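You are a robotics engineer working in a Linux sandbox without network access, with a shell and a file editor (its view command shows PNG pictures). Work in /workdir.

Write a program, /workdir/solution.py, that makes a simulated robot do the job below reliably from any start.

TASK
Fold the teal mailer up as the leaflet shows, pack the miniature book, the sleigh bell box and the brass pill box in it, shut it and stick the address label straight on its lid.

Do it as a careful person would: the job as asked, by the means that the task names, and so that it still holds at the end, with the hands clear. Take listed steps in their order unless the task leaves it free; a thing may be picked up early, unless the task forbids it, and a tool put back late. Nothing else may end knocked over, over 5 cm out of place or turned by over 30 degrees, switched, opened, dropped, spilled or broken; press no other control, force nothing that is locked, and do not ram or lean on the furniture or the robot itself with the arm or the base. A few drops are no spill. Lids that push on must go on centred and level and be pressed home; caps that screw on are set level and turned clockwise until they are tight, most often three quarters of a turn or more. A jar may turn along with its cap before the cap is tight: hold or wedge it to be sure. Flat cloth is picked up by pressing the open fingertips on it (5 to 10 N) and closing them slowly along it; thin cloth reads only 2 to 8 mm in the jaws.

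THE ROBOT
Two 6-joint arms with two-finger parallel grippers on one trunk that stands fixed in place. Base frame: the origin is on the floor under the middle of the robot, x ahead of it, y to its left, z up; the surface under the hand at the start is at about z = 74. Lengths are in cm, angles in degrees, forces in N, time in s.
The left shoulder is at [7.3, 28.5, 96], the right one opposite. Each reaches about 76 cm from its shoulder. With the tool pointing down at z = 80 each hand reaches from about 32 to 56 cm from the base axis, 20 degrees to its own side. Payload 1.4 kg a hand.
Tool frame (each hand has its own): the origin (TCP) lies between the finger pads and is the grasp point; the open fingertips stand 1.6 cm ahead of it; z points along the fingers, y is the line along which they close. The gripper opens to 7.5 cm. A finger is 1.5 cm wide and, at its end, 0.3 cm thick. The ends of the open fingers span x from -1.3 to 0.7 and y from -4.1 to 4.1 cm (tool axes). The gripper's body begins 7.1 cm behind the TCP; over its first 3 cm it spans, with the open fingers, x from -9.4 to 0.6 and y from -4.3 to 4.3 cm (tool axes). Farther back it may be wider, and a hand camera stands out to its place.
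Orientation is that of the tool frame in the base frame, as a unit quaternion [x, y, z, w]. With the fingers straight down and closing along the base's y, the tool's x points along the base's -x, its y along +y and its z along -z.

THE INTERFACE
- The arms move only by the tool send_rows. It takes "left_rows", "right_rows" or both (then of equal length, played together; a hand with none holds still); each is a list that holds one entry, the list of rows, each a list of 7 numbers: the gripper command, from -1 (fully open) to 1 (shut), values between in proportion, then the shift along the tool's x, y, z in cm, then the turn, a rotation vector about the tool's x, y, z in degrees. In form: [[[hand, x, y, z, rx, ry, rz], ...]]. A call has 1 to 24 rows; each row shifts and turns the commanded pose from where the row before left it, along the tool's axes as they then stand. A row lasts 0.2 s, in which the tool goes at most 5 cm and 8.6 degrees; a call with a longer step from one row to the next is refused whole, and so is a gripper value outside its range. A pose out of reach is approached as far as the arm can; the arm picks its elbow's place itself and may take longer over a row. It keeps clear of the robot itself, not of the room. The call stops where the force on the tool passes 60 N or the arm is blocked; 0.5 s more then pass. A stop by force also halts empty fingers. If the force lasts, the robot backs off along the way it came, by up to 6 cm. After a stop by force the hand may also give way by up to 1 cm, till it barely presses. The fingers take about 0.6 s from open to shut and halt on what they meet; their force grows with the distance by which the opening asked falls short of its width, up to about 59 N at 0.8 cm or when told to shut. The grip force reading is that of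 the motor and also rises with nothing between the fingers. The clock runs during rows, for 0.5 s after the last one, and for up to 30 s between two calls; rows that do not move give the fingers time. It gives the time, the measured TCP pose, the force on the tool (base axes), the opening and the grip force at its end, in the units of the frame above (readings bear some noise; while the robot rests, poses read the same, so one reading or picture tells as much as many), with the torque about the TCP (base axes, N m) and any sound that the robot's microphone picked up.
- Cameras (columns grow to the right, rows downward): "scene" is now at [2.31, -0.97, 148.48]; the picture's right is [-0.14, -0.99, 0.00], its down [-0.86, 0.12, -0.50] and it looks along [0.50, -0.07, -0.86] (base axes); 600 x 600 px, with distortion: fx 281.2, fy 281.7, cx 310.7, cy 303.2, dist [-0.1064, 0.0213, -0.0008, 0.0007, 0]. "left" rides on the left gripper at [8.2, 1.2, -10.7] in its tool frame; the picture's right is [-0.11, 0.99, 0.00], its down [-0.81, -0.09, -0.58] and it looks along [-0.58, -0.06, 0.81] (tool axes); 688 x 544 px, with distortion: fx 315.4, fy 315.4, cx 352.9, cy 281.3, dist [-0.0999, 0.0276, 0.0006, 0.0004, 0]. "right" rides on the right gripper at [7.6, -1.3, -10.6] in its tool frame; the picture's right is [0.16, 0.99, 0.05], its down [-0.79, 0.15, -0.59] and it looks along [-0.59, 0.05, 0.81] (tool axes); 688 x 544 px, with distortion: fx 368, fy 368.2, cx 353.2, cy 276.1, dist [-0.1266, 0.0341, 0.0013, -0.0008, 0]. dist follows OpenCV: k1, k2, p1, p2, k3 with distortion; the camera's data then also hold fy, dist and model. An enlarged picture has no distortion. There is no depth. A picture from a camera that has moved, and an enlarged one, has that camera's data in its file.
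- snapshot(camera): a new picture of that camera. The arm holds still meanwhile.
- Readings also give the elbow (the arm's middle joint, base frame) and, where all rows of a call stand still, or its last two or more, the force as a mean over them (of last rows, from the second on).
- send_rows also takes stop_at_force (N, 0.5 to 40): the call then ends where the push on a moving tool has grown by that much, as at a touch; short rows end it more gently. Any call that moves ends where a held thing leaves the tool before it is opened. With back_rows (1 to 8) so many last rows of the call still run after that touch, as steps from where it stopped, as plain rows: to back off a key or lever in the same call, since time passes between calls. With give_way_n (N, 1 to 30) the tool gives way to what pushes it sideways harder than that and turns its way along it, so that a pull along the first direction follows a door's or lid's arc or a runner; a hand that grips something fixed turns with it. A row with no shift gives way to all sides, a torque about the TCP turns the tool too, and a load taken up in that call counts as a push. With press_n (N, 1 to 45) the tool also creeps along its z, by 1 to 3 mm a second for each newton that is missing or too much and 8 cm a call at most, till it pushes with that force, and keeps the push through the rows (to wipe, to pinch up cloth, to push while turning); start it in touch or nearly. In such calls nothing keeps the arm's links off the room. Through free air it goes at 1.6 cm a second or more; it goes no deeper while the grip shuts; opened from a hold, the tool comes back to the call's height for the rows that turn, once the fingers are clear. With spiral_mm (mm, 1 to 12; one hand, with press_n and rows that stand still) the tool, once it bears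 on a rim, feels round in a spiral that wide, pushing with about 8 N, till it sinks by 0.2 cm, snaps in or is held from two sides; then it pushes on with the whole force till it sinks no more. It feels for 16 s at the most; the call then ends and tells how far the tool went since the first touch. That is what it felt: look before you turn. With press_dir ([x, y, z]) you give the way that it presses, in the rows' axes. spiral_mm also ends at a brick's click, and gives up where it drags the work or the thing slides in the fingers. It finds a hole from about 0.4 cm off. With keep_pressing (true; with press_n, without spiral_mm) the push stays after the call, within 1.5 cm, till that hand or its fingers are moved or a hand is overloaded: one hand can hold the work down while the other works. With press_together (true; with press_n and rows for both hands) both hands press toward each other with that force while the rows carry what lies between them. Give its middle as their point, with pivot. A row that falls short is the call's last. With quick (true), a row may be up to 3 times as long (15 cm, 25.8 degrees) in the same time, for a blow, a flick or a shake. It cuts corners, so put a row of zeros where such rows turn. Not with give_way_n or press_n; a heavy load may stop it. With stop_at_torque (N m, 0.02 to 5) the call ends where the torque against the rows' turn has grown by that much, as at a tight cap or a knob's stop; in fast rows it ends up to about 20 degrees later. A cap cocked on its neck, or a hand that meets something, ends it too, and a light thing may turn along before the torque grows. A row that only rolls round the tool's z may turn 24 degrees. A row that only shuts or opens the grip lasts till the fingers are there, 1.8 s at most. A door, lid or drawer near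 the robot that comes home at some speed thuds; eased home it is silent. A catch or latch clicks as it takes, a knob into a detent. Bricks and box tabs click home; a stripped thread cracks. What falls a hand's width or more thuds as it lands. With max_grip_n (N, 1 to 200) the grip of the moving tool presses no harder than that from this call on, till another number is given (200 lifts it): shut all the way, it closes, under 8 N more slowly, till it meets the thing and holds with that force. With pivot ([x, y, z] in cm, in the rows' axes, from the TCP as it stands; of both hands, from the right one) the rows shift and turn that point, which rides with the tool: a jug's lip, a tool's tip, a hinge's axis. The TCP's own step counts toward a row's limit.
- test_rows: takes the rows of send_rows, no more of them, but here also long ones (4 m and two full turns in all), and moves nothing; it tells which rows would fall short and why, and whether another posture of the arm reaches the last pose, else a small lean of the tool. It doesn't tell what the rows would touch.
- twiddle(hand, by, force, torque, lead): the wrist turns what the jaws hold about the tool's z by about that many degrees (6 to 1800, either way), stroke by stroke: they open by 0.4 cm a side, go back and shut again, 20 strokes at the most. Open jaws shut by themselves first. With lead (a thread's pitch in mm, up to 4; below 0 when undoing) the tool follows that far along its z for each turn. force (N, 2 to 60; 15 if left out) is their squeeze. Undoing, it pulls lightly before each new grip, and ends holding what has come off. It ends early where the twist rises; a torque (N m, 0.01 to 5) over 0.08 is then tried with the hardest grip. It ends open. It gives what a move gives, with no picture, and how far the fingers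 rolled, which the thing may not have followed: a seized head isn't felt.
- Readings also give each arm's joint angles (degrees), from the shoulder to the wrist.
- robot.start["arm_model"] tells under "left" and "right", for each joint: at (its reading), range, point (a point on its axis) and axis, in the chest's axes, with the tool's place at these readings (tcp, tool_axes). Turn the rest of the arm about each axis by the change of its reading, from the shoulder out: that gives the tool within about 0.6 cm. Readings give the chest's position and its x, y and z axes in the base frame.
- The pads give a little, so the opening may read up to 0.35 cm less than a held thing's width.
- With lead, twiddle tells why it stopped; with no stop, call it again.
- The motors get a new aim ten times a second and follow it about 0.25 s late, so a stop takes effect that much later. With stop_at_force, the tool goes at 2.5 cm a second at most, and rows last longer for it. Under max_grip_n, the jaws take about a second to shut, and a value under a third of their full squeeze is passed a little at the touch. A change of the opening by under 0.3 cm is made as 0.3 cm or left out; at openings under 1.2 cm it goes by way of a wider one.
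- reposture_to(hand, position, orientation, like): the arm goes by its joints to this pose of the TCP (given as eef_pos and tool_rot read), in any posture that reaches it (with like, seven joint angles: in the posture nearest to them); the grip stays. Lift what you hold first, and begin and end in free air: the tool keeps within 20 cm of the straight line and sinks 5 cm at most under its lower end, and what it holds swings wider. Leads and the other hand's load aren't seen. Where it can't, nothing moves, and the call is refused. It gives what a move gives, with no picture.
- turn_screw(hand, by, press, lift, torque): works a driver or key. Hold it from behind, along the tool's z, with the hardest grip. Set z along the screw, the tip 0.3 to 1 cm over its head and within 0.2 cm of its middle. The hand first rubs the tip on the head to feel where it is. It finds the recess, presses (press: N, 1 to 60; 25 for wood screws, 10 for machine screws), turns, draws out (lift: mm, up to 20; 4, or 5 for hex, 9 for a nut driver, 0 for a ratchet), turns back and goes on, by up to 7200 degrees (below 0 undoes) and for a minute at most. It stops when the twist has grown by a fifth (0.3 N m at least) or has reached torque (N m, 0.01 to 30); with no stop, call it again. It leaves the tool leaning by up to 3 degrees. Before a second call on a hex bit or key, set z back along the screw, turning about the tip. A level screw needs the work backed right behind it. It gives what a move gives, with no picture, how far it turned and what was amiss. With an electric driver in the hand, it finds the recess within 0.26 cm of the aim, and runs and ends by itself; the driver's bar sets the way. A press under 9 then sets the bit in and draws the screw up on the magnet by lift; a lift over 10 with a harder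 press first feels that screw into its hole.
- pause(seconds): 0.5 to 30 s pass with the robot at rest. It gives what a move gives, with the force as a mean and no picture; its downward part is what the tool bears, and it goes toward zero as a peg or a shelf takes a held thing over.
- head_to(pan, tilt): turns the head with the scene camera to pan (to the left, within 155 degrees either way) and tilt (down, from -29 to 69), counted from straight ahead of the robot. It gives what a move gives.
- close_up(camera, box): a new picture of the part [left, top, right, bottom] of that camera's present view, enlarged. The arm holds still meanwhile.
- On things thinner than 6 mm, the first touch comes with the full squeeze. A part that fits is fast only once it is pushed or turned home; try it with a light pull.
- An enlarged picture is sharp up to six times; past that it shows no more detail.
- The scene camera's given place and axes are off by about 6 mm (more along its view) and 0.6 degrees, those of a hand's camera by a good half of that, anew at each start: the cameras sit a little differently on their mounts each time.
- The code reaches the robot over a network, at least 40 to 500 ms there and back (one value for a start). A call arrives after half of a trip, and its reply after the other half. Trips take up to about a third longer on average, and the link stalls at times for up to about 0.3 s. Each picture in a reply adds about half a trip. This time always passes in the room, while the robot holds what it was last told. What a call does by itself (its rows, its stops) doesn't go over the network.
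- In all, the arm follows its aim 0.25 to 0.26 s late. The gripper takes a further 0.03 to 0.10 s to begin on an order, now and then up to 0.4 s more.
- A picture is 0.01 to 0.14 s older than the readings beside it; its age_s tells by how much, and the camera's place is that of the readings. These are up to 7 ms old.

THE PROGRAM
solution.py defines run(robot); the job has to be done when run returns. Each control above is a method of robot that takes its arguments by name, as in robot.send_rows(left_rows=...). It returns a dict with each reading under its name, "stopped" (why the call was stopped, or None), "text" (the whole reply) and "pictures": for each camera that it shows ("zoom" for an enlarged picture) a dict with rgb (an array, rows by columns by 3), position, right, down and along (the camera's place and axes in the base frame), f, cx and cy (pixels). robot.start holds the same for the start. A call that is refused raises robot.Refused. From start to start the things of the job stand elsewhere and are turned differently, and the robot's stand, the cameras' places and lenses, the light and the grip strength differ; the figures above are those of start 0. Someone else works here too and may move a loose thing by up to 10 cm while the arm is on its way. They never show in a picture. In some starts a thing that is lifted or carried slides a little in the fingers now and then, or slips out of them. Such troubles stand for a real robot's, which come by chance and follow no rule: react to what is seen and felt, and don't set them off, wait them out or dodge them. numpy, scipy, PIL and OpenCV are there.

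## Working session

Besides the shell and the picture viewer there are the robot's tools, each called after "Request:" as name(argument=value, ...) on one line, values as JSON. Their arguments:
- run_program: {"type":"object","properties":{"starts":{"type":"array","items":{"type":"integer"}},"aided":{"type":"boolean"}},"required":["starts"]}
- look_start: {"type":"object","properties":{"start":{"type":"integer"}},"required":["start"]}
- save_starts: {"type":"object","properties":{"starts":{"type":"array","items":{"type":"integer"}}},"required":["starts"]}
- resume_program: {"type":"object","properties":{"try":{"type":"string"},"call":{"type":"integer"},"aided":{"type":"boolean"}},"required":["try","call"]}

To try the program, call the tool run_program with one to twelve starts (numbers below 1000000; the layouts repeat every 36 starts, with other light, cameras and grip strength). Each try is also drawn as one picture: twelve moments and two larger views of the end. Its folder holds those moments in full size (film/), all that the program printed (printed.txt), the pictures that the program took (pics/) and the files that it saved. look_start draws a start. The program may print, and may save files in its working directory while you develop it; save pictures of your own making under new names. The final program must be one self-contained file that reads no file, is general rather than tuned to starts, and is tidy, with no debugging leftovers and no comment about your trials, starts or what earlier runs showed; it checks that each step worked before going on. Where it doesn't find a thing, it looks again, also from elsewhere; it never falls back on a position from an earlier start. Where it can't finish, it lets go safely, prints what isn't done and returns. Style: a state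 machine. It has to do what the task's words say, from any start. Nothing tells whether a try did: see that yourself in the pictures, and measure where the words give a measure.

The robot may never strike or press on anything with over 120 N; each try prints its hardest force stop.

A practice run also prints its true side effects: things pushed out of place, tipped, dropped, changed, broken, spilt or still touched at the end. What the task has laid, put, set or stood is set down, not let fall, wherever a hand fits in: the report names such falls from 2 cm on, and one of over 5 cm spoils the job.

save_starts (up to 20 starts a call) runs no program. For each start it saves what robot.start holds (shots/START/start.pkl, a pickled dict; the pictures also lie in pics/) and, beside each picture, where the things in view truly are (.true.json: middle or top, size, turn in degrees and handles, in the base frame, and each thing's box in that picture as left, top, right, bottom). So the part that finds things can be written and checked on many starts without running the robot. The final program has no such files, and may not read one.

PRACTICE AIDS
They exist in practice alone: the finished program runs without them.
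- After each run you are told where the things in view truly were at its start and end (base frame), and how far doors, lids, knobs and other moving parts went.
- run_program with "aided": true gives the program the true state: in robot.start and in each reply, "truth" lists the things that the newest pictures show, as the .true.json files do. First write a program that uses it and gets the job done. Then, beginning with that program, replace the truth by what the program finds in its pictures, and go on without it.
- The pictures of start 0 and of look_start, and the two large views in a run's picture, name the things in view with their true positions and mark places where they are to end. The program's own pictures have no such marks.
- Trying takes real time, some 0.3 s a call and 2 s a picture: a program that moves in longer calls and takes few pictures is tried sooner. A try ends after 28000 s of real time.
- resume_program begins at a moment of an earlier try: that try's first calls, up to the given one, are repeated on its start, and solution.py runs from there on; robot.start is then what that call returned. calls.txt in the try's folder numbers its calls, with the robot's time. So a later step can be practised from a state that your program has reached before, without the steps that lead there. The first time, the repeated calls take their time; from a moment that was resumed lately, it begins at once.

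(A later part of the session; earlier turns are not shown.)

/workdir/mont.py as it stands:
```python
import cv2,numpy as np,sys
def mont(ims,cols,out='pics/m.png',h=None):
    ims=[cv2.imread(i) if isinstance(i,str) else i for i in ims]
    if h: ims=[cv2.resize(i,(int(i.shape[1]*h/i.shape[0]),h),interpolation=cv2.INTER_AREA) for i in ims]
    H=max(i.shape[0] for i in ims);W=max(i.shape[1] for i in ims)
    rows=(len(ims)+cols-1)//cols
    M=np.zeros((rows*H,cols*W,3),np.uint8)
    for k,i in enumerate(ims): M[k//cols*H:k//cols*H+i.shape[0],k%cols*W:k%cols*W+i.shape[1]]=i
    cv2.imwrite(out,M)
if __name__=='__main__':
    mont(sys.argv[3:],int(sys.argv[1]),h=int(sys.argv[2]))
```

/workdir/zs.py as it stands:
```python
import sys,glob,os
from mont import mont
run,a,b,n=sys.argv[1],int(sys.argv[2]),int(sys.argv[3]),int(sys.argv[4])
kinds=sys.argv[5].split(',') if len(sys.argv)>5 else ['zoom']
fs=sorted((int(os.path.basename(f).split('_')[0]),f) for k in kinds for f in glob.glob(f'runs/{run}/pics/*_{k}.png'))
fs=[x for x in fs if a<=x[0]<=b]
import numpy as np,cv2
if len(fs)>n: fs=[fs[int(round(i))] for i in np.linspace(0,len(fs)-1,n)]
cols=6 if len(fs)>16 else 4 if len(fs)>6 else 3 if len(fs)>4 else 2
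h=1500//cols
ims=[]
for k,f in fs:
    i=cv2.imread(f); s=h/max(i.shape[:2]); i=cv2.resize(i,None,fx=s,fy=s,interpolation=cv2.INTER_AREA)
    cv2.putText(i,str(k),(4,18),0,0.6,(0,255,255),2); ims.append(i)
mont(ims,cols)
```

View /workdir/pics/m.png

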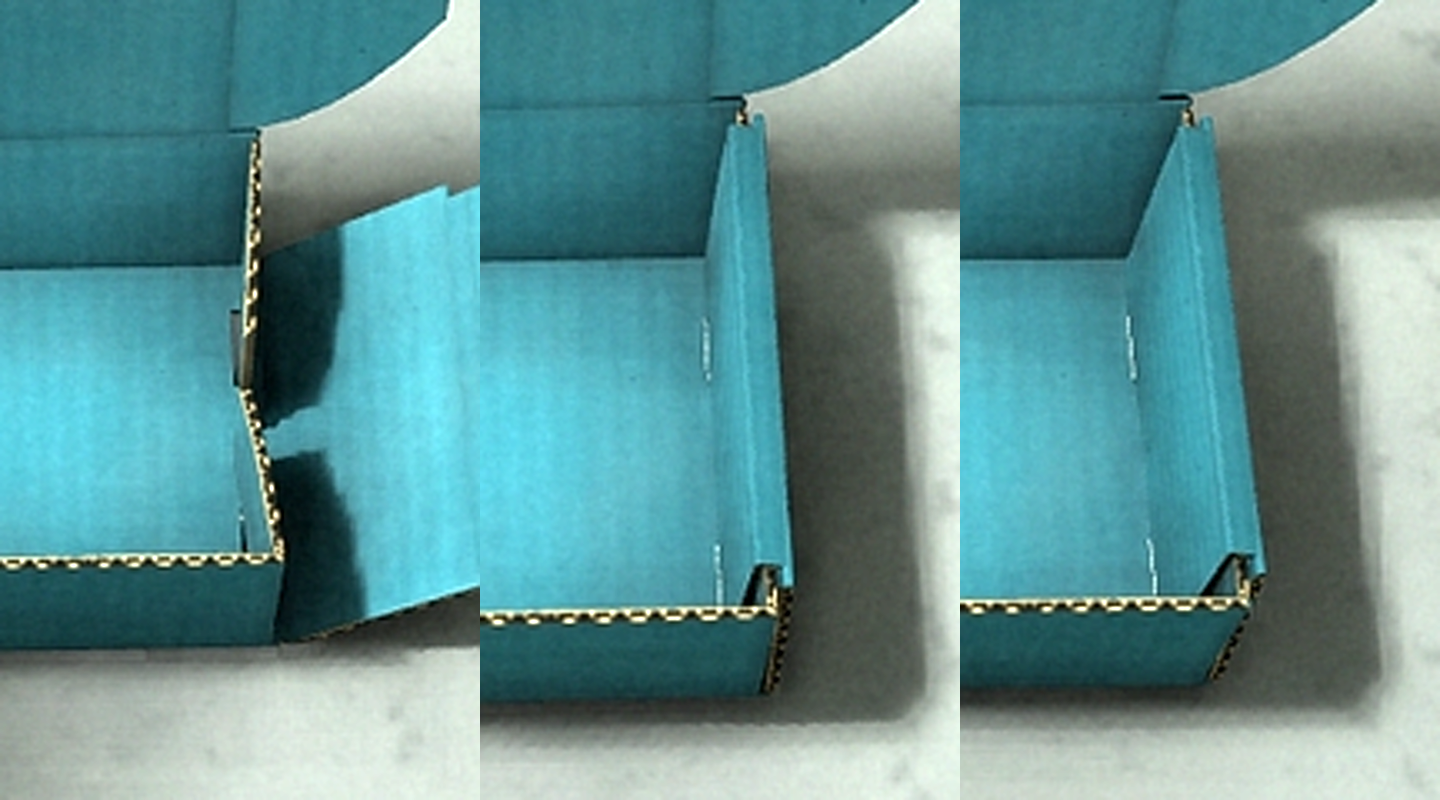

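```bash
cd /workdir; for f in $(grep -l "clicks [013]" runs/11[6-9]*/log.txt runs/1[23]*/log.txt); do echo == $f; grep -A4 "clicks [013]" $f | cut -c1-200; done | head -90; grep -c "clicks 2" runs/11[6-9]*/log.txt runs/1[23]*/log.txt | grep -v ":0" | wc -l
```

```text
== runs/116_start12/log.txt
[370] clicks 0
[371] LOOK [43.  -2.1] -89.7 Or=51 Tr=47 Ir=66 241/497 | true Tr=29 Ir=81 @42.7,-2.5,-90
[372] STATE make room for the right side 
[373] LOOK [43.  -2.1] -89.7  240/493 | true Tr=29 Ir=81 @42.7,-2.5,-90
[373] goal [43.   -2.11] -90.0
--
[430] clicks 0
[431] LOOK [43.1 -2.1] -89.6 Or=51 Tr=55 Ir=64 259/523 | true Or=52 Tr=35 Ir=81 Wr=6 @42.8,-2.4,-90
[432] STATE make room for the right side 
[433] LOOK [43.1 -2.1] -89.6  262/522 | true Or=52 Tr=35 Ir=81 Wr=6 @42.8,-2.4,-90
[433] goal [43.   -2.05] -90.0
--
[492] clicks 0
[493] LOOK [43.2 -2. ] -89.5 Or=52 Tr=44 Ir=76 226/497 | true Or=52 Tr=35 Ir=81 Wr=6 @42.9,-2.4,-90
[494] STATE make room for the right side 
[495] LOOK [43.2 -2. ] -89.4  231/502 | true Or=52 Tr=35 Ir=81 Wr=6 @42.9,-2.4,-90
[495] goal [43.   -1.97] -90.0
--
[552] clicks 0
[553] LOOK [43.3 -2. ] -89.3 Or=52 Tr=44 Ir=76 231/508 | true Tr=35 Ir=81 @42.9,-2.3,-89
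[555] END cpu 49.47
== runs/116_start24/log.txt
[415] clicks 0
[416] LOOK [39.8 -0.9] -89.8 Ol=52 Tl=88 Il=10 430/516 | true Tl=38 Il=65 Tr=81 @39.9,-0.5,-90
[417] STATE make room for the left side 
[418] LOOK [39.8 -0.9] -89.8  431/517 | true Tl=38 Il=65 Tr=81 @39.9,-0.5,-90
[418] goal [40.5  -0.91] -90.0
== runs/116_start26/log.txt
[560] clicks 0
[561] LOOK [ 43.  -12.2] -95.5 Ol=68 Tl=80 Il=30 369/482 Il:10/27 | true Wr=-3 @42.2,-12.6,-96
[562] STATE make room for the left side 
[563] LOOK [ 43.  -12.2] -95.5  368/480 | true Wr=-3 @42.2,-12.6,-96
[563] goal [ 42.99 -17.  ] -90.0
== runs/117_start33/log.txt
[345] clicks 0
[346] LOOK [39.4 -0.3] -95.2 Or=23 Tr=68 Ir=84 193/574 Or:1/15 | true Or=51 Tr=47 Ir=64 @39.9,-1.7,-95
[348] LOOK [39.3 -1.9] -95.2 Or=52 Tr=53 Ir=60 253/521 | true Or=51 Tr=47 Ir=64 @39.9,-1.7,-95
[349] STATE make room for the right side 
[350] LOOK [39.3 -1.9] -95.2  241/507 | true Or=51 Tr=47 Ir=64 @39.9,-1.7,-95
== runs/117_start34/log.txt
[432] clicks 0
[433] LOOK [ 40.2 -11.9] -89.5 Or=90 Tr=16 Ir=108 435/477 | true  @40.6,-12.1,-90
[434] STATE make room for the right side 
[435] LOOK [ 40.2 -11.9] -89.4  435/476 | true  @40.6,-12.1,-90
[435] goal [ 40.5 -12. ] -90.0
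--
[482] clicks 0
[483] LOOK [ 40.2 -11.9] -88.9 Or=92 Tr=1 Ir=108 426/481 Or:1/3 | true  @40.6,-12.0,-89
[484] STATE make room for the right side 
[485] LOOK [ 40.2 -11.9] -88.9  441/480 | true  @40.6,-12.0,-89
[485] goal [ 40.5 -12. ] -90.0
== runs/118_start12/log.txt
[373] clicks 0
[374] LOOK [42.9 -2.5] -90.3 Or=52 Tr=50 Ir=63 250/512 | true Or=51 Tr=42 Ir=67 @42.6,-2.9,-90
[375] STATE fold the left ears in 
[376] LOOK [42.9 -2.5] -90.3 FEl=80 BEl=73 274/499 BEl:7/17 | true Or=51 Tr=42 Ir=67 @42.6,-2.9,-90
[377] LOOK [42.9 -2.5] -90.3  280/501 | true Or=51 Tr=42 Ir=67 @42.6,-2.9,-90
== runs/119_start2/log.txt
[394] clicks 0
[395] LOOK [40.2 -3.3] -89.7 Or=52 Tr=54 Ir=60 248/517 | true Tr=47 Ir=65 Wr=4 @39.9,-2.6,-90
[396] STATE fold the left ears in 
[397] LOOK [40.2 -3.3] -89.7 FEl=78 BEl=89 278/511 | true Tr=47 Ir=65 Wr=4 @39.9,-2.6,-90
[398] LOOK [40.2 -3.3] -89.7  278/516 | true Tr=47 Ir=65 Wr=4 @39.9,-2.6,-90
== runs/119_start25/log.txt
[400] clicks 0
[401] LOOK [40.3  7. ] -85.3 Or=52 Tr=51 Ir=67 242/506 | true  @39.3,7.5,-85
[402] STATE fold the left ears in 
[403] LOOK [40.3  7. ] -85.2 FEl=96 BEl=90 269/522 | true  @39.3,7.5,-85
[404] STATE make room for the right side 
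== runs/122_start138/log.txt
[624] clicks 0
[625] LOOK [43.3 16. ] -89.5 Or=86 Tr=2 Ir=88 379/489 Or:0/1 | true  @43.0,16.0,-90
[626] STATE fold the left ears in 
[627] LOOK [43.4 16. ] -89.6 FEl=98 BEl=89 387/492 | true  @43.0,16.0,-90
[628] STATE make room for the right side 
--
[771] clicks 0
[772] LOOK [43.3 15.8] -90.2 Or=85 Tr=11 Ir=84 372/495 Or:0/1 Tr:0/1 Ir:17/50 | true  @42.9,15.8,-90
[773] STATE fold the left ears in 
[774] LOOK [43.3 15.8] -90.2 FEl=89 BEl=86 395/491 | true  @42.9,15.8,-90
[775] STATE make room for the right side 
--
[914] clicks 0
[915] LOOK [43.1 15.3] -90.8 Or=92 Tr=64 Ir=12 377/473 Tr:0/2 | true  @42.8,15.3,-91
[916] STATE fold the left ears in 
[917] LOOK [43.1 15.3] -90.8 FEl=87 BEl=85 371/469 | true  @42.8,15.3,-91
[918] STATE make room for the right side 
--
[1061] clicks 0
73
```

```bash
cd /workdir; for f in runs/11[6-9]*/log.txt runs/1[23]*/log.txt; do if grep -q "palm \[" $f; then echo "== $f"; grep -E "palm \[|clicks|leaned" $f | cut -c1-150 | awk '{printf "%s | ", $0} /clicks/{print ""}' | sed -E 's/ +/ /g' | cut -c1-420; fi; done | head -70; cat src/z_dev.py src/y_try.py
```

```text
== runs/117_start1/log.txt
[387] leaned 0.88 FEl=112 BEl=113 Tr=69 Ir=111 @43.4,-2.2,-89 | [9.2 2.5 1.3] [ 0.3 2.8 -1.2] 0.9 | [389] palm [ 9.1 -3.9 7.1] FEl=98 Tr=79 Ir=102 @43.5,-2.1,-89 | [9.1 2.6 1.3] [-0.2 -0.9 1. ] 0.86 | [391] leaned 0.95 @43.5,-2.4,-89 | [9.4 2.8 1.2] [ 0.6 -1.2 2.2] 1.06 | [393] palm [ 9.7 -4.3 6. ] @43.5,-2.4,-89 | [9.7 2.1 0.2] [ 0.8 10.8 -30.3] 1.04 | [398] clicks 2 | 
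== runs/117_start12/log.txt
[340] leaned 0.88 FEl=114 BEl=116 Tr=69 Ir=110 @42.3,-3.1,-91 | [9.4 2.2 1.2] [ 0.3 3.2 -1.6] 1.01 | [342] palm [ 9.4 -4.4 6.9] FEl=105 Tr=81 Ir=100 @42.3,-3.1,-91 | [9.3 2.1 1. ] [-0.1 -0.9 1. ] 0.87 | [347] clicks 2 | 
== runs/117_start14/log.txt
[375] leaned 0.88 Tr=69 Ir=110 @39.3,10.1,-89 | [9. 3.1 1.7] [-0.2 0.3 -1. ] 1.02 | [377] palm [ 9.7 -3.8 6.9] Tr=70 Ir=110 @39.3,10.2,-89 | [9.7 2.7 1.1] [ 1. 10.9 -30.1] 0.83 | [379] leaned 0.95 Tr=80 Ir=100 @39.3,9.9,-89 | [9.3 3.2 1.8] [ 0.1 0.2 -0.3] 0.94 | [381] palm [ 9.8 -3.8 6.6] @39.3,9.9,-89 | [10. 2.9 1. ] [ 0.7 9.4 -29. ] 0.95 | [386] clicks 2 | 
== runs/117_start20/log.txt
[323] leaned 0.88 FEl=98 Tr=70 Ir=110 Wr=4 @42.8,1.5,-91 | [9.4 3.1 1.9] [-0.2 0.4 -0.9] 0.83 | [325] palm [ 9.7 -4. 6.5] FEl=98 Tr=70 Ir=110 Wr=4 @42.9,1.5,-91 | [9.8 2.6 0.8] [ 0.3 11.6 -31.1] 0.86 | [327] leaned 0.95 FEl=98 Tr=69 Ir=111 @42.9,1.6,-90 | [9.4 3.1 1.7] [-0.2 0.1 -0.2] 0.9 | [329] palm [ 9.7 -4. 6.3] back=85 FEl=97 Tr=69 Ir=110 @42.9,1.5,-91 | [9.8 2.4 0.4] [ 0.7 11.1 -29.3] 1.04 | [331] leaned 0.8 ba
== runs/117_start27/log.txt
[333] leaned 0.88 FEl=116 BEl=122 Tr=69 Ir=111 @40.6,-4.7,-86 | [9. 2.9 1.6] [ 0.7 0.7 -0.1] 0.94 | [335] palm [ 9.4 -4.2 6.3] FEl=116 BEl=122 Tr=80 Ir=100 @40.6,-4.7,-86 | [9.3 2.2 0.4] [ 0.4 13.9 -32.2] 0.93 | [337] leaned 0.95 FEl=116 BEl=122 @40.6,-4.7,-86 | [9. 3.2 1.5] [ 1. -2.1 2.7] 0.99 | [339] palm [ 9.4 -4.1 6. ] FEl=116 BEl=122 @40.6,-4.7,-86 | [9.3 2.4 0.2] [ 0.9 10.2 -28.2] 0.98 | [343] clicks 2 | 
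[395] leaned 0.88 Tl=81 Il=99 @40.5,-16.6,-91 | [-9.2 3.2 1.7] [-0.9 0. 0.9] 0.99 | [397] palm [-9.6 -3.9 5.9] @40.5,-16.6,-91 | [-9.7 2.6 0.1] [ -0.4 7.4 -25.2] 1.01 | [402] clicks 2 | 
== runs/117_start28/log.txt
[327] leaned 0.88 FEl=99 BEl=99 Tr=78 Ir=102 @42.6,0.1,-90 | [9.4 3.1 2. ] [ 0.1 1.5 -1.9] 0.87 | [329] palm [ 9.5 -4. 6.5] FEl=100 BEl=99 Tr=80 Ir=101 @42.6,0.1,-90 | [9.7 2.7 0.9] [ -0.8 11.5 -32.5] 0.87 | [333] clicks 2 | 
[387] leaned 0.88 Tl=81 Il=100 @41.2,-7.4,-91 | [-9.3 3.1 1.6] [-0. -0.4 0.3] 0.93 | [389] palm [-9.7 -4. 6.1] @41.2,-7.4,-91 | [-9.9 2.5 0.3] [ -0.4 8.9 -26.9] 0.93 | [393] clicks 2 | 
== runs/117_start32/log.txt
[375] leaned 0.88 FEl=108 BEl=106 Tr=80 Ir=100 @41.5,2.6,-89 | [8.3 2.7 1.8] [ 1.6 2. -0.8] 0.98 | [377] palm [ 9.1 -4.3 6. ] FEl=109 BEl=106 Tr=80 Ir=100 @41.5,2.6,-89 | [8.8 2.2 0.2] [ 1.1 9.9 -26.9] 1.01 | [381] clicks 2 | 
[433] leaned 0.88 Tl=80 Il=100 Tr=81 Ir=98 @40.6,-7.5,-89 | [-9.8 3.2 1.8] [ 0.4 0.5 -0.9] 0.97 | [435] palm [-10. -4. 6.] Tr=81 Ir=98 @40.6,-7.5,-89 | [-10.2 2.5 0.1] [ 0. 8.8 -26.5] 0.95 | [439] clicks 2 | 
== runs/117_start33/log.txt
[321] leaned 0.88 FEl=121 BEl=112 Tr=69 Ir=111 @40.4,1.3,-93 | [8.6 2.8 1.6] [1.2 1. 0.5] 0.91 | [323] palm [ 9.1 -4.1 6.3] FEl=121 BEl=113 Tr=70 Ir=110 @40.6,1.3,-92 | [9. 2.4 0.5] [ -0. 10.8 -29.3] 0.91 | [325] leaned 0.95 FEl=122 BEl=113 Tr=69 Ir=111 @40.6,1.4,-92 | [8.4 3.2 1.6] [ 1.7 -1.2 2.3] 0.98 | [328] palm [ 9.3 -4. 6.2] FEl=98 Tr=70 Ir=109 @40.6,1.2,-92 | [9.2 2.5 0.4] [ 0.4 10.2 -28.5] 0.98 | [330] leaned
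== runs/117_start34/log.txt
[364] leaned 0.88 FEl=99 BEl=107 Tr=70 Ir=110 @41.0,-11.7,-91 | [9.6 2.7 1.5] [ 0.5 1.7 -2.2] 0.88 | [366] palm [ 9.5 -3.9 7.1] Tr=81 Ir=99 @41.1,-11.7,-91 | [9.5 2.7 1.4] [-0.3 -0.9 1.1] 0.85 | [410] leaned 0.88 @40.6,-12.1,-90 | [9.5 3.2 1.7] [-0.5 0.2 -0.3] 0.95 | [412] palm [ 9.7 -4. 6.3] @40.6,-12.1,-90 | [9.8 2.5 0.5] [ 0.1 12.8 -33.5] 0.95 | [414] leaned 0.95 @40.6,-12.1,-90 | [9.6 3. 1.7] [-0.4 1. -1.6] 0.95 
[460] leaned 0.88 FEl=82 @40.5,-12.0,-90 | [9.7 3. 1.6] [-0.3 -0.4 -0.2] 0.85 | [462] palm [ 9.8 -4.2 6.4] FEl=80 @40.5,-12.0,-90 | [9.8 2.4 0.6] [ 0.2 14.9 -36.8] 0.85 | [464] leaned 0.95 FEl=81 @40.5,-12.0,-90 | [9.5 2.9 1.7] [-0.3 1.3 -2. ] 1.16 | [466] palm [ 9.8 -4.3 6.3] FEl=80 @40.5,-12.0,-90 | [9.7 2.3 0.6] [ 0.3 15. -36.9] 1.02 | [468] leaned 0.8 FEl=80 @40.6,-12.0,-90 | [9.7 2.9 1.7] [-0.4 1.5 -2.4] 0.88 | 
== runs/117_start46/log.txt
[371] leaned 0.88 FEl=106 BEl=105 Tr=65 Ir=115 @39.9,-5.8,-91 | [9.5 1.2 1.1] [-0.4 10.3 -9.4] 0.91 | [373] palm [ 9.7 -5.4 6.5] FEl=106 BEl=105 Tr=70 Ir=110 @39.9,-5.8,-91 | [9.7 0.6 0.2] [ -0.5 23.6 -47.6] 0.91 | [375] leaned 0.95 FEl=106 BEl=105 Tr=64 Ir=116 @39.9,-5.8,-91 | [9.4 2.3 1.5] [-0.1 4.7 -4.6] 0.94 | [377] palm [ 9.5 -4.6 6.3] FEl=106 BEl=105 @39.9,-5.8,-91 | [9.6 1.9 0.4] [ -0.3 15.7 -37.1] 0.94 | [381
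[433] leaned 0.88 Tl=59 Il=121 @38.9,-17.9,-90 | [-9.5 1.2 1.3] [ 0.1 0.1 -0.8] 0.84 | [435] palm [-10. -5.4 6.4] Tl=59 Il=120 @38.9,-17.9,-90 | [-10. 0.7 0.2] [ -0. 14. -30.1] 0.84 | [437] leaned 0.95 Tl=58 Il=120 @39.0,-17.9,-91 | [-9.5 2.8 1.9] [ 0.7 1.5 -1.8] 0.86 | [440] palm [-9.7 -4.3 6.1] Tl=81 Il=99 @39.0,-17.9,-91 | [-9.9 2.3 0.5] [ -0.3 8.6 -26.7] 0.96 | [446] clicks 2 | 
== runs/117_start8/log.txt
[319] leaned 0.88 Tr=71 Ir=109 @39.3,4.7,-89 | [9.4 2.7 1.4] [0.1 1. 0. ] 0.93 | [321] palm [ 9.9 -4.3 6.1] @39.3,4.7,-89 | [10. 2.2 0.2] [ 0.1 10.8 -29.7] 0.93 | [325] clicks 2 | 
[379] leaned 0.88 Tl=69 Il=111 @38.8,-6.2,-90 | [-9.5 3.3 1.7] [-0.2 -0.2 0.9] 0.9 | [381] palm [-9.5 -4.1 5.8] Tl=80 Il=100 @38.8,-6.2,-90 | [-9.6 2.4 0. ] [ -0.2 8.4 -25.2] 0.9 | [385] clicks 2 | 
== runs/118_start1/log.txt
[342] leaned 0.88 FEl=105 BEl=105 Tr=73 Ir=107 @40.7,-2.6,-90 | [9.6 3.3 1.7] [-0.2 -0.6 1.1] 1.0 | [344] palm [ 9.7 -4. 6.3] FEl=105 BEl=105 Tr=74 Ir=106 @40.7,-2.6,-90 | [9.9 2.4 0.5] [ 0.3 12.5 -31.4] 0.84 | [347] leaned 0.95 FEl=105 BEl=106 @40.7,-2.6,-90 | [9.4 3. 1.6] [-0.5 0.3 -0.1] 0.9 | [349] palm [ 9.7 -4.3 6.2] FEl=106 BEl=106 @40.7,-2.6,-90 | [9.8 2.1 0.3] [ 0.2 12.9 -32. ] 1.08 | [353] clicks 2 | 
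[409] leaned 0.88 Tl=68 Il=112 @39.6,-10.4,-90 | [-9.5 1.6 1.2] [ 0.9 6.3 -3.4] 0.94 | [411] palm [-9.8 -5.2 6.1] Tl=81 Il=99 @39.6,-10.4,-90 | [-9.9 1. -0.1] [ 0.5 13.8 -31.4] 0.96 | [415] clicks 2 | 
== runs/118_start12/log.txt
[345] leaned 0.88 Tr=69 Ir=111 @42.6,-2.9,-91 | [9.3 2.2 1.3] [-0.2 -0.6 0.5] 0.85 | [347] palm [ 9.6 -4.8 6.1] BEl=81 Tr=69 Ir=111 @42.6,-2.9,-91 | [ 9.5 1.4 -0. ] [ 0.3 15.7 -33.6] 0.85 | [350] leaned 0.95 BEl=80 Tr=72 Ir=102 @42.6,-2.9,-90 | [9.2 2.4 1.3] [ 0.8 2.2 -0.7] 1.47 | [352] palm [ 9.4 -4.8 6.1] BEl=80 Tr=71 Ir=104 @42.6,-2.9,-90 | [ 9.3 1.4 -0. ] [ 0.5 15.1 -33. ] 1.36 | [355] leaned 0.8 BEl=79 Tr=69 Ir=
[454] leaned 0.88 Tr=70 Ir=110 @42.5,-3.7,-91 | [9.4 2.4 1.3] [-0.2 -0.8 0.9] 0.85 | [456] palm [ 9.6 -4.7 6.1] Tr=70 Ir=110 @42.5,-3.7,-91 | [9.5 1.5 0. ] [ 0.3 15.5 -33.5] 0.85 | [459] leaned 0.95 Tr=70 Ir=110 @42.5,-3.7,-91 | [9.4 2.9 1.6] [0.4 0.2 0.1] 0.87 | [461] palm [ 9.6 -4.4 6.1] Tr=70 Ir=109 @42.5,-3.7,-91 | [9.5 2. 0.2] [ 0.4 12.7 -30.8] 1.03 | [464] leaned 0.8 Tr=70 Ir=110 @42.5,-3.7,-91 | [9.4 3. 1.5] [
[534] leaned 0.88 Tl=71 Il=109 @41.4,-15.8,-90 | [-9.6 1.8 1.4] [ 0.5 4.7 -2.6] 0.92 | [536] palm [-10.1 -5. 6.5] Tl=75 Il=106 @41.4,-15.8,-90 | [-10.2 1.2 0.4] [ -0.3 12.5 -30.7] 0.92 | [539] leaned 0.95 @41.4,-15.8,-90 | [-9.6 2.7 1.6] [ 0.4 1.2 -0.9] 0.94 | [541] palm [-9.9 -4.3 6.3] @41.4,-15.8,-91 | [-10.1 2.2 0.5] [ -0.2 9.6 -28. ] 0.97 | [545] clicks 2 | 
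== runs/118_start19/log.txt
[354] leaned 0.88 FEl=104 BEl=102 Tr=69 Ir=111 @42.4,3.0,-89 | [9.4 2.7 1.7] [-0.1 2.9 -2.3] 0.92 | [356] palm [ 9.8 -4.4 6. ] FEl=105 BEl=102 @42.4,3.0,-89 | [10. 2.1 0.2] [ 0.2 10.8 -29.7] 0.94 | [360] clicks 2 | 
[417] leaned 0.88 Tl=69 Il=111 @41.7,-10.4,-91 | [-9.5 2.2 1.5] [ 0.2 3.3 -1.7] 0.9 | [421] palm [-9.7 -4.8 6. ] Tl=78 Il=103 @41.8,-10.5,-91 | [-9.7 1.5 0. ] [ -0.9 11.5 -27.2] 0.84 | [424] leaned 0.95 @41.8,-10.4,-91 | [-9.4 2.7 1.3] [-0.3 0.3 0.4] 1.28 | [426] palm [-9.7 -4.5 5.9] @41.9,-10.4,-91 | [-9.7 1.9 -0. ] [ -1. 9.6 -26.3] 0.98 | [432] clicks 2 | 
== runs/118_start2/log.txt
[328] leaned 0.88 FEl=102 BEl=102 Tr=79 Ir=101 Wr=3 @39.8,-3.1,-89 | [9.4 3.1 1.7] [ 0.2 0.3 -0.3] 0.93 | [330] palm [ 9.8 -4.1 6. ] FEl=102 BEl=102 @39.8,-3.1,-89 | [9.8 2.4 0.2] [ -0.3 10.5 -29.5] 0.93 | [334] clicks 2 | 
[392] leaned 0.88 Tl=82 Il=99 @39.8,-11.8,-85 | [-9.2 3.1 1.7] [-0.3 0.1 0.3] 0.99 | [394] palm [-9.8 -3.9 6.1] @39.8,-11.8,-85 | [-9.9 2.6 0.3] [ -0.6 8.6 -25.6] 0.87 | [398] clicks 2 | 
== runs/118_start20/log.txt
[336] leaned 0.88 FEl=114 BEl=113 Tr=69 Ir=111 @40.4,0.2,-91 | [9.3 3.2 1.8] [ 0.1 0.3 -0.4] 0.94 | [338] palm [ 9.7 -4. 6.1] FEl=114 BEl=113 @40.4,0.2,-91 | [9.9 2.6 0.3] [ 0.6 9. -27.7] 0.94 | [342] clicks 2 | 
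[398] leaned 0.88 Tl=82 Il=99 @39.8,-8.4,-91 | [-9.2 3. 1.6] [ 0.4 0.7 -1.3] 0.86 | [400] palm [-9.5 -4.4 5.8] Tl=82 Il=98 @39.8,-8.4,-91 | [-9.6 2.2 0. ] [ -0.4 8.4 -26.4] 0.86 | [406] clicks 2 | 
== runs/118_start26/log.txt
[340] leaned 0.88 FEl=130 Tr=70 Ir=109 @42.1,3.2,-86 | [6.7 2.7 2.5] [ 2.8 5.3 -3.9] 1.08 | [342] palm [ 7.7 -4.2 7. ] FEl=131 Tr=69 Ir=111 @42.3,3.3,-85 | [7. 2.3 1.3] [ 0.3 15.3 -33.3] 1.06 | [345] leaned 0.95 FEl=130 Tr=77 Ir=103 @42.4,3.2,-85 | [6.8 3.1 2.4] [ 3.3 1.5 -0.6] 1.08 | [347] palm [ 7.9 -4.1 6.9] FEl=129 Tr=76 Ir=104 @42.4,3.2,-85 | [7.2 2.4 1.2] [ 0.7 14.5 -32.2] 1.08 | [350] leaned 0.8 back=86 FEl=12
== runs/118_start28/log.txt
[341] leaned 0.88 FEl=104 BEl=104 Tr=79 Ir=102 Wr=4 @42.4,0.2,-90 | [9.5 3.3 2.1] [-0.3 2.2 -2.7] 0.93 | [343] palm [ 9.7 -4. 6. ] back=85 FEl=105 BEl=104 @42.4,0.2,-90 | [9.9 2.6 0.2] [ 0.2 8.5 -27.8] 0.93 | [347] clicks 2 | 
[406] leaned 0.88 Tl=71 Il=110 @41.6,-7.1,-91 | [-9.4 3.1 1.7] [ 0.3 0.5 -1.2] 0.84 | [408] palm [-9.7 -4.1 6.3] Tl=71 Il=109 @41.6,-7.1,-91 | [-9.9 2.5 0.5] [ -0. 9.8 -28.8] 0.84 | [411] leaned 0.95 @41.6,-7.1,-91 | [-9.4 3.1 1.6] [ 0.3 0.2 -0. ] 0.99 | [413] palm [-9.7 -4.1 6.1] @41.6,-7.1,-91 | [-9.9 2.3 0.2] [ -0.3 9.6 -27.8] 0.99 | [419] clicks 2 | 
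== runs/118_start31/log.txt
[335] leaned 0.88 FEl=98 Tr=70 Ir=110 @38.4,16.5,-88 | [9.4 3.3 1.7] [-0.2 0.3 -1. ] 0.85 | [337] palm [ 9.9 -3.8 6.1] FEl=98 Tr=70 Ir=110 @38.4,16.5,-88 | [10. 2.7 0.3] [ 0.4 8.1 -25.8] 0.85 | [342] leaned 0.95 back=85 FEl=98 Tr=69 Ir=109 @38.4,16.6,-88 | [9.4 3.4 1.7] [ 0.3 -1.4 0.7] 1.02 | [344] palm [ 9.9 -3.8 6.1] back=85 FEl=98 Tr=70 Ir=109 @38.4,16.6,-88 | [10. 2.7 0.3] [ 0.4 8.1 -25.7] 1.02 | [347] leaned 0.8
[422] leaned 0.88 Tl=79 Il=101 @39.0,2.1,-91 | [-9.3 3.2 1.9] [ 0.1 -1. 1.2] 0.85 | [424] palm [-9.7 -3.8 6.5] Tl=80 Il=101 @39.0,2.1,-91 | [-10. 3. 1.] [ 1. 11.1 -33.9] 0.85 | [430] clicks 2 | 
== runs/118_start33/log.txt
[371] leaned 0.88 Tr=71 Ir=109 @41.4,0.6,-88 | [9.5 2.4 1.3] [ 0.1 2.8 -0.8] 0.94 | [373] palm [ 9.8 -4.5 6.1] @41.4,0.6,-88 | [9.9 1.9 0.1] [ -0.3 12.5 -31.2] 0.98 | [377] clicks 2 | 
[461] leaned 0.88 Tl=69 Il=111 @41.0,-9.5,-90 | [-9.4 2.9 1.9] [ 0.5 1.5 -2. ] 0.91 | [463] palm [-9.9 -4.2 5.9] @41.0,-9.5,-90 | [-10.1 2.4 0.2] [ -0.2 8.3 -27.2] 0.94 | [467] clicks 2 | 
== runs/118_start34/log.txt
[372] leaned 0.88 FEl=99 BEl=107 Tr=69 Ir=110 @41.0,-11.7,-91 | [9.7 1.6 1.2] [-0.3 8.7 -9.2] 0.99 | [374] palm [ 9.7 -5.1 6.4] FEl=99 BEl=107 @41.0,-11.7,-91 | [9.8 1.2 0.4] [ 0.2 22. -46.4] 0.92 | [378] clicks 2 | 
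[434] leaned 0.88 Tl=67 Il=113 @38.9,-22.9,-92 | [-9.4 1.4 1.4] [ 0.9 5.1 -1.8] 0.95 | [436] palm [-9.6 -5.7 5.6] Tl=81 Il=100 @38.9,-22.9,-92 | [-9.6 0.4 -0.5] [ 0.4 12.1 -26.3] 0.95 | [443] clicks 2 | 
== runs/118_start4/log.txt
[319] leaned 0.88 Tr=70 Ir=110 @40.2,4.2,-88 | [9.5 2.6 1.4] [ 0.4 1.3 -0.2] 0.92 | [321] palm [ 9.8 -4.4 6.2] @40.2,4.2,-88 | [9.9 2.1 0.3] [ 0.3 11. -30.8] 0.94 | [325] clicks 2 | 
[382] leaned 0.88 Tl=68 Il=112 @39.6,-8.8,-90 | [-9.5 2.6 1.6] [ 0.4 1.9 -1.4] 0.92 | [385] palm [-9.3 -3.9 7.1] Tl=83 Il=98 @39.8,-8.8,-90 | [-9.4 2.7 1.4] [-0.1 -0.8 1.1] 0.87 | [391] clicks 2 | 
== runs/118_start5/log.txt
[335] leaned 0.88 FEl=122 BEl=119 Tr=69 Ir=111 @42.0,9.0,-91 | [9. 2.9 1.7] [ 0.7 1. -0.3] 0.92 | [337] palm [ 9.4 -4.4 5.9] FEl=122 BEl=119 Tr=70 Ir=110 @42.0,9.0,-91 | [9.4 2.1 0.1] [ 0. 9.1 -27.1] 0.92 | [340] leaned 0.95 FEl=122 BEl=119 Tr=69 Ir=111 @42.0,9.0,-91 | [9. 3.1 1.8] [0.8 0.1 0.1] 0.96 | [342] palm [ 9.4 -4.1 5.9] FEl=122 BEl=119 Tr=70 Ir=110 @42.0,9.0,-91 | [9.3 2.4 0.1] [ 0.5 8.3 -25.8] 0.96 | [345] 
[449] leaned 0.88 Tl=78 Il=102 @41.0,-0.4,-90 | [-9.2 3. 1.8] [ 0.2 -0. -0.4] 0.86 | [451] palm [-9.7 -3.8 6.5] Tl=80 Il=100 @41.1,-0.5,-91 | [-10. 2.9 0.9] [ 0.7 10. -31.9] 0.86 | [457] clicks 2 | 
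== runs/119_start0/log.txt
[333] leaned 0.88 FEl=99 BEl=100 Tr=69 Ir=110 @42.6,-2.2,-90 | [9.4 3.3 2. ] [ 0.2 1.2 -1.1] 0.99 | [335] palm [ 9.6 -3.7 6.4] FEl=99 BEl=100 Tr=69 Ir=110 @42.6,-2.2,-90 | [9.8 2.9 0.8] [ 0.2 9.7 -29.7] 0.99 | [338] leaned 0.88 FEl=100 BEl=101 Tr=82 Ir=99 @42.6,-2.2,-90 | [9.7 2.9 1.1] [ 0.1 5.9 -11.2] 1.08 | [340] palm [10. -4.2 6.1] FEl=100 BEl=101 @42.6,-2.2,-90 | [10. 2.2 0.2] [ 0.9 10.7 -30. ] 1.03 | [344] click
[401] leaned 0.88 Tl=67 Il=113 @41.9,-9.8,-91 | [-9.4 2.4 1.4] [-0.4 2.2 -0.7] 0.92 | [405] palm [-9.3 -4.3 6.7] @41.9,-9.8,-91 | [-9.3 2.3 1. ] [-0.5 0.6 -5.7] 0.85 | [411] clicks 2 | 
== runs/119_start10/log.txt
[436] leaned 0.88 BEl=97 Tr=78 Ir=102 @41.3,-6.5,-91 | [9.5 3.1 1.7] [-0.2 -0.3 -0.4] 0.86 | [438] palm [ 9.6 -4.1 6.4] BEl=97 Tr=79 Ir=101 @41.3,-6.5,-91 | [9.7 2.5 0.7] [ -0.6 13.3 -34.4] 0.86 | [441] leaned 0.88 BEl=97 @41.3,-6.5,-91 | [9.6 2.9 1.2] [ -0.6 7.6 -13.7] 0.99 | [443] palm [ 9.7 -4.1 6.2] BEl=97 @41.3,-6.5,-91 | [9.7 2.4 0.4] [ -0.1 12.7 -32.8] 0.99 | [449] clicks 2 | 
[508] leaned 0.88 Tl=70 Il=110 @39.9,-18.4,-91 | [-9.4 3.3 1.7] [-0.3 -0.3 0.5] 0.84 | [510] palm [-9.9 -3.9 6.2] Tl=71 Il=110 @39.9,-18.4,-91 | [-10. 2.6 0.4] [ -0.6 8.3 -25.6] 0.84 | [515] leaned 0.88 Tl=81 Il=100 @39.9,-18.4,-91 | [-9.6 3.2 1.4] [ 0.4 3.5 -8.4] 0.86 | [517] palm [-9.9 -3.9 6.1] Tl=81 Il=100 @39.9,-18.4,-91 | [-10. 2.6 0.3] [ -0.8 8. -25.3] 0.86 | [524] clicks 2 | 


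import pickle, traceback, time, glob
np.set_printoptions(precision=2, suppress=True, linewidth=220)
LOG = None
def log(*a):
    global LOG
    if LOG is None: LOG = open('log.txt', 'w')
    print(f'[{Spy.n}]', *[round(float(x), 2) if isinstance(x, (float, np.floating)) else x for x in a], file=LOG, flush=True)
SHORT = {'front wall': 'front', 'back wall': 'back', 'lid': 'lid', 'tuck flap': 'tuck'}
for _w, _s in (('left', -1), ('right', 1)):
    SHORT.update({f'{_w} outer wall': ('outer', _s), f'{_w} wall top': ('top', _s), f'{_w} inner wall': ('inner', _s), f'{_w} front ear': ('front ear', _s), f'{_w} back ear': ('back ear', _s), f'{_w} lid wing': ('wing', _s)})
def nm(n): return n if isinstance(n, str) else {'outer': 'O', 'top': 'T', 'inner': 'I', 'front ear': 'FE', 'back ear': 'BE', 'wing': 'W'}[n[0]] + 'l r'[n[1] + 1]
def fmt(a, least=.9): return ' '.join(f'{nm(n)}={a[n]:.0f}' for n in NAMES if n in a and abs(a[n]) > least)
def truth_text():
    a, m = parse(Spy.truth)
    return fmt({k: v for k, v in a.items() if abs(v - 90) > (7 if 'ear' in k[0] else 6 if k[0] in ('top', 'inner') else 4) or k in ('lid', 'tuck') or k[0] == 'wing'}, 2.5) + (f" @{m['centre'][0]},{m['centre'][1]},{m['yaw']:.0f}" + f" tilt{m['tilt']}" * (m['tilt'] > 0) if m else '')
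def parse(truth):
    a, m = {}, None
    for t in truth or []:
        if t['name'][12:] in SHORT and t['name'].startswith('teal'): a[SHORT[t['name'][12:]]] = t['now']
        if t['name'] == 'teal mailer': m = t
    return a, m
class Spy:
    n = 0; truth = None; still = False
    def __init__(s, robot): s.r = robot; s.start = robot.start; s.Refused = robot.Refused
    def __getattr__(s, name):
        def f(**k):
            r = getattr(s.r, name)(**k); Spy.n += 1
            if r['pictures']:
                Spy.truth = (Spy.truth if Spy.still else []) + (r.get('truth') or [])
            Spy.still = bool(r['pictures'])
            extra = [l for l in r['text'].splitlines() if not l.startswith(('left_', 'right_', 'clock', 'chest', 'head pan', 'stops so far', 'left joints allow', 'right joints allow'))]
            if extra and not r['pictures']: log('TEXT', extra)
            return r
        return f
_pic = Rig.picture
def _picture(self, arm=None, box=None):
    p = _pic(self, arm, box); tag = f'p{Spy.n:03d}_{arm.name[0] if arm else "s"}'
    cv2.imwrite(tag + '.jpg', p.rgb[..., ::-1], [cv2.IMWRITE_JPEG_QUALITY, 97, cv2.IMWRITE_JPEG_SAMPLING_FACTOR, cv2.IMWRITE_JPEG_SAMPLING_FACTOR_444])
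    m = JOB.mailer
    pickle.dump(dict(T=p.T, focal=p.focal, centre=p.centre, dist=p.dist, hidden=cv2.imencode('.png', p.hidden)[1], truth=Spy.truth, M=m and (m.T, dict(m.angles)), hands={a.side: (a.pose(), a.opening) for a in self.arms.values()}), open(tag + '.pk', 'wb'))
    return p
Rig.picture = _picture
def plain(o):
    if type(o).__module__ == Arm.__module__ and not isinstance(o, type): return {'__c': type(o).__name__, **{k: plain(v) for k, v in vars(o).items() if k not in ('robot', 'teal', 'arm', 'arms', 'troubles')}}
    return o
def unplain(d):
    if isinstance(d, dict) and '__c' in d:
        o = object.__new__(globals()[d['__c']]); vars(o).update({k: unplain(v) for k, v in d.items() if k != '__c'}); return o
    return d
def restore(path, robot):
    state, d = pickle.load(open(path, 'rb')); job = unplain(d)
    job.arms = job.rig.arms = {-1: job.rig.left, 1: job.rig.right}; job.rig.robot = robot; vars(job).setdefault('seated', set()); job.troubles = Trouble, getattr(robot, 'Refused', Trouble), ValueError
    return state, job
def run(robot):
    global JOB
    robot = Spy(robot)
    if robot.start.get('clock', 1) > 0:
        clock = lambda r: float(open(f'/workdir/runs/{r[0]}/calls.txt').readlines()[int(r[1]) - 1].split()[1])
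        r = min([(x + '::').split(':') for x in RESUME.split()], key=lambda r: abs(clock(r) - robot.start['clock']))
        state, job = restore(f'/workdir/runs/{r[0]}/ck{int(r[1]):03d}.pkl', robot); Spy.n = int(r[1]); state, stop = r[2].replace('_', ' ') or FROM or state, r[3].replace('_', ' ') or STOP
    else:
        state, stop, job = None, STOP, Job(robot)
    JOB = job
    if robot.start.get('clock', 1) > 0: globals()['ATTEMPTS'] = 1
    full = lambda n: n and next(k for k in job.states() if n in k)
    try:
        job.run(full(state), full(stop) or None)
        log('END cpu', time.process_time())
    except Exception:
        log('\n'.join(l for l in traceback.format_exc().splitlines() if l.strip(' ~^'))[-700:])


def _peek(self, tag, *arms):
    self.overview()
    if PEEK: [self.rig.picture(arm) for arm in arms]
    self.feel(f'{tag} {truth_text()}', *arms[:1])
def _feel(self, tag, *arms):
    log(tag, *[x for a in arms for x in ('|', apply(inv(self.mailer.T) @ a.pose(), TIP).round(1), (self.mailer.T[:3, :3].T @ a.pushing()).round(1), a.opening)])
def _checkpoint(self, name):
    self.rig.wait(); pickle.dump((name, plain(self)), open(f'ck{Spy.n:03d}.pkl', 'wb'))
def true_of(name): return [(*t['centre'], t['yaw'], t['tilt']) for t in Spy.truth or [] if name in t['name']][-1:]
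Job.peek, Job.feel, Job.checkpoint, PEEK = _peek, _feel, _checkpoint, False
_done = set()
def _peek2(self, tag, *arms):
    _peek(self, tag, *arms)
    k = int(abs(self.rig.robot.start['left_eef_pos'][0]) * 100 + .5) % 3 - 1
    if ABORT and tag == 'rolling' and arms[0].side == k and not _done:
        _done.add(1); raise Trouble('forced abort')
Job.peek, ABORT = _peek2, False
```

```bash
cd /workdir; ls runs/133_start250/pics | grep png | tail -62 | head -32 | tr '\n' ' '; ls runs/133_start250/film; wc -l runs/133_start250/calls.txt; python3 zs.py 133_start250 300 400 8 zoom,right
```

```text
364_zoom.png 365_zoom.png 366_zoom.png 367_zoom.png 371_zoom.png 373_left.png 374_right.png 376_zoom.png 377_left.png 378_right.png 380_zoom.png 381_left.png 382_right.png 387_zoom.png 404_zoom.png 405_scene.png 406_zoom.png 407_zoom.png 408_scene.png 409_zoom.png 412_zoom.png 413_scene.png 414_zoom.png 415_zoom.png 416_scene.png 417_zoom.png 420_zoom.png 421_scene.png 422_zoom.png 423_zoom.png 424_scene.png 425_zoom.png 00_0s.png
01_41s.png
02_96s.png
03_154s.png
04_251s.png
05_398s.png
06_553s.png
07_709s.png
08_719s.png
09_729s.png
10_739s.png
11_751s.png
421 runs/133_start250/calls.txt
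```

View /workdir/pics/m.png

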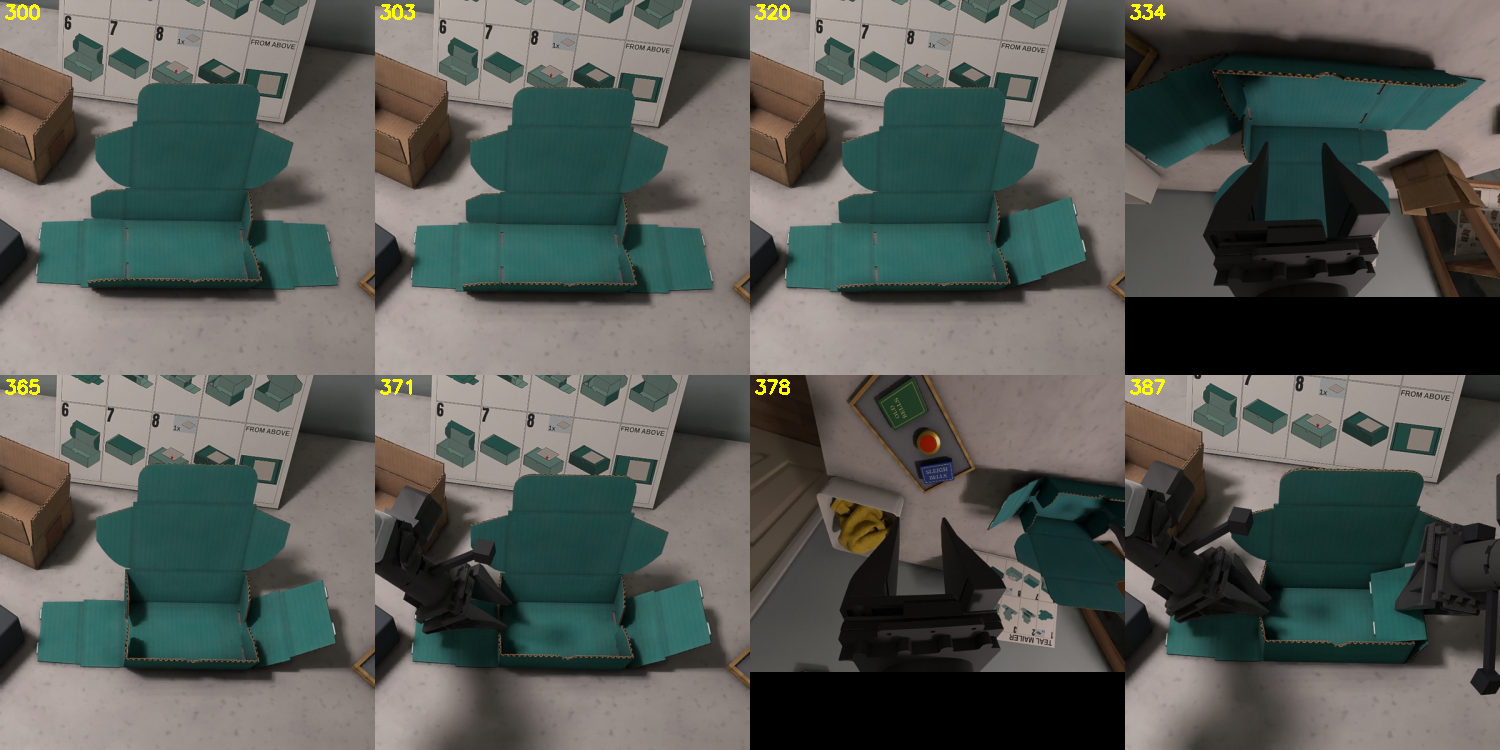

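```bash
cd /workdir; awk '{d=$2-p; p=$2; printf "%s:%s(%.1f) ", $1, substr($4,1,5), d}' runs/133_start250/calls.txt | tr ' ' '\n' | sed -n 312,350p | tr '\n' ' '; echo; awk '{d=$2-p; p=$2; printf "%s:%s(%.1f) ", $1, substr($4,1,5), d}' runs/133_start224/calls.txt | tr ' ' '\n' | sed -n 268,318p | tr '\n' ' '; sed -n 335,342p runs/133_start250/calls.txt; cd runs/133_start250/film; python3 /workdir/mont.py 2 520 07_709s.png 08_719s.png 09_729s.png 10_739s.png; ls -la /workdir/pics/m.png pics 2>/dev/null
```

```text
312:send_(1.6) 313:send_(1.5) 314:send_(1.2) 315:send_(3.0) 316:send_(2.9) 317:send_(3.2) 318:close(0.1) 319:close(0.3) 320:close(3.4) 321:close(0.4) 322:send_(4.4) 323:send_(1.2) 324:send_(2.9) 325:close(0.1) 326:snaps(0.1) 327:snaps(0.2) 328:send_(3.1) 329:close(0.1) 330:snaps(0.1) 331:snaps(0.2) 332:send_(3.2) 333:close(0.1) 334:snaps(0.2) 335:snaps(0.1) 336:send_(3.3) 337:send_(5.6) 338:send_(3.2) 339:send_(2.4) 340:close(0.1) 341:send_(2.6) 342:send_(2.9) 343:send_(5.0) 344:send_(1.4) 345:send_(2.9) 346:send_(2.2) 347:send_(2.0) 348:send_(1.0) 349:send_(2.0) 350:send_(3.6) 
268:close(0.3) 269:snaps(0.3) 270:snaps(0.3) 271:send_(3.2) 272:close(0.2) 273:snaps(0.4) 274:snaps(0.3) 275:send_(4.2) 276:send_(5.6) 277:send_(3.4) 278:send_(2.6) 279:close(0.2) 280:send_(2.8) 281:send_(3.0) 282:send_(5.2) 283:send_(1.5) 284:send_(3.0) 285:send_(2.1) 286:send_(3.6) 287:send_(3.8) 288:send_(2.3) 289:send_(3.0) 290:send_(3.6) 291:send_(2.8) 292:send_(3.5) 293:send_(3.8) 294:send_(3.0) 295:send_(2.6) 296:send_(3.7) 297:send_(3.0) 298:send_(3.5) 299:send_(3.8) 300:send_(2.5) 301:send_(3.4) 302:send_(3.7) 303:send_(2.1) 304:send_(1.2) 305:send_(1.1) 306:send_(3.5) 307:send_(3.8) 308:send_(2.5) 309:send_(2.9) 310:send_(5.6) 311:send_(4.4) 312:repos(1.0) 313:send_(3.7) 314:send_(4.2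) 315:repos(0.9) 316:close(0.3) 317:snaps(0.5) 318:close(0.4) 335 656.0 s snapshot
336 659.3 s send_rows
337 664.9 s send_rows
338 668.1 s send_rows
339 670.5 s send_rows
340 670.6 s close_up
341 673.2 s send_rows
342 676.1 s send_rows
-rw-r--r-- 1 agent agent 1339524 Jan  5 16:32 /workdir/pics/m.png
```

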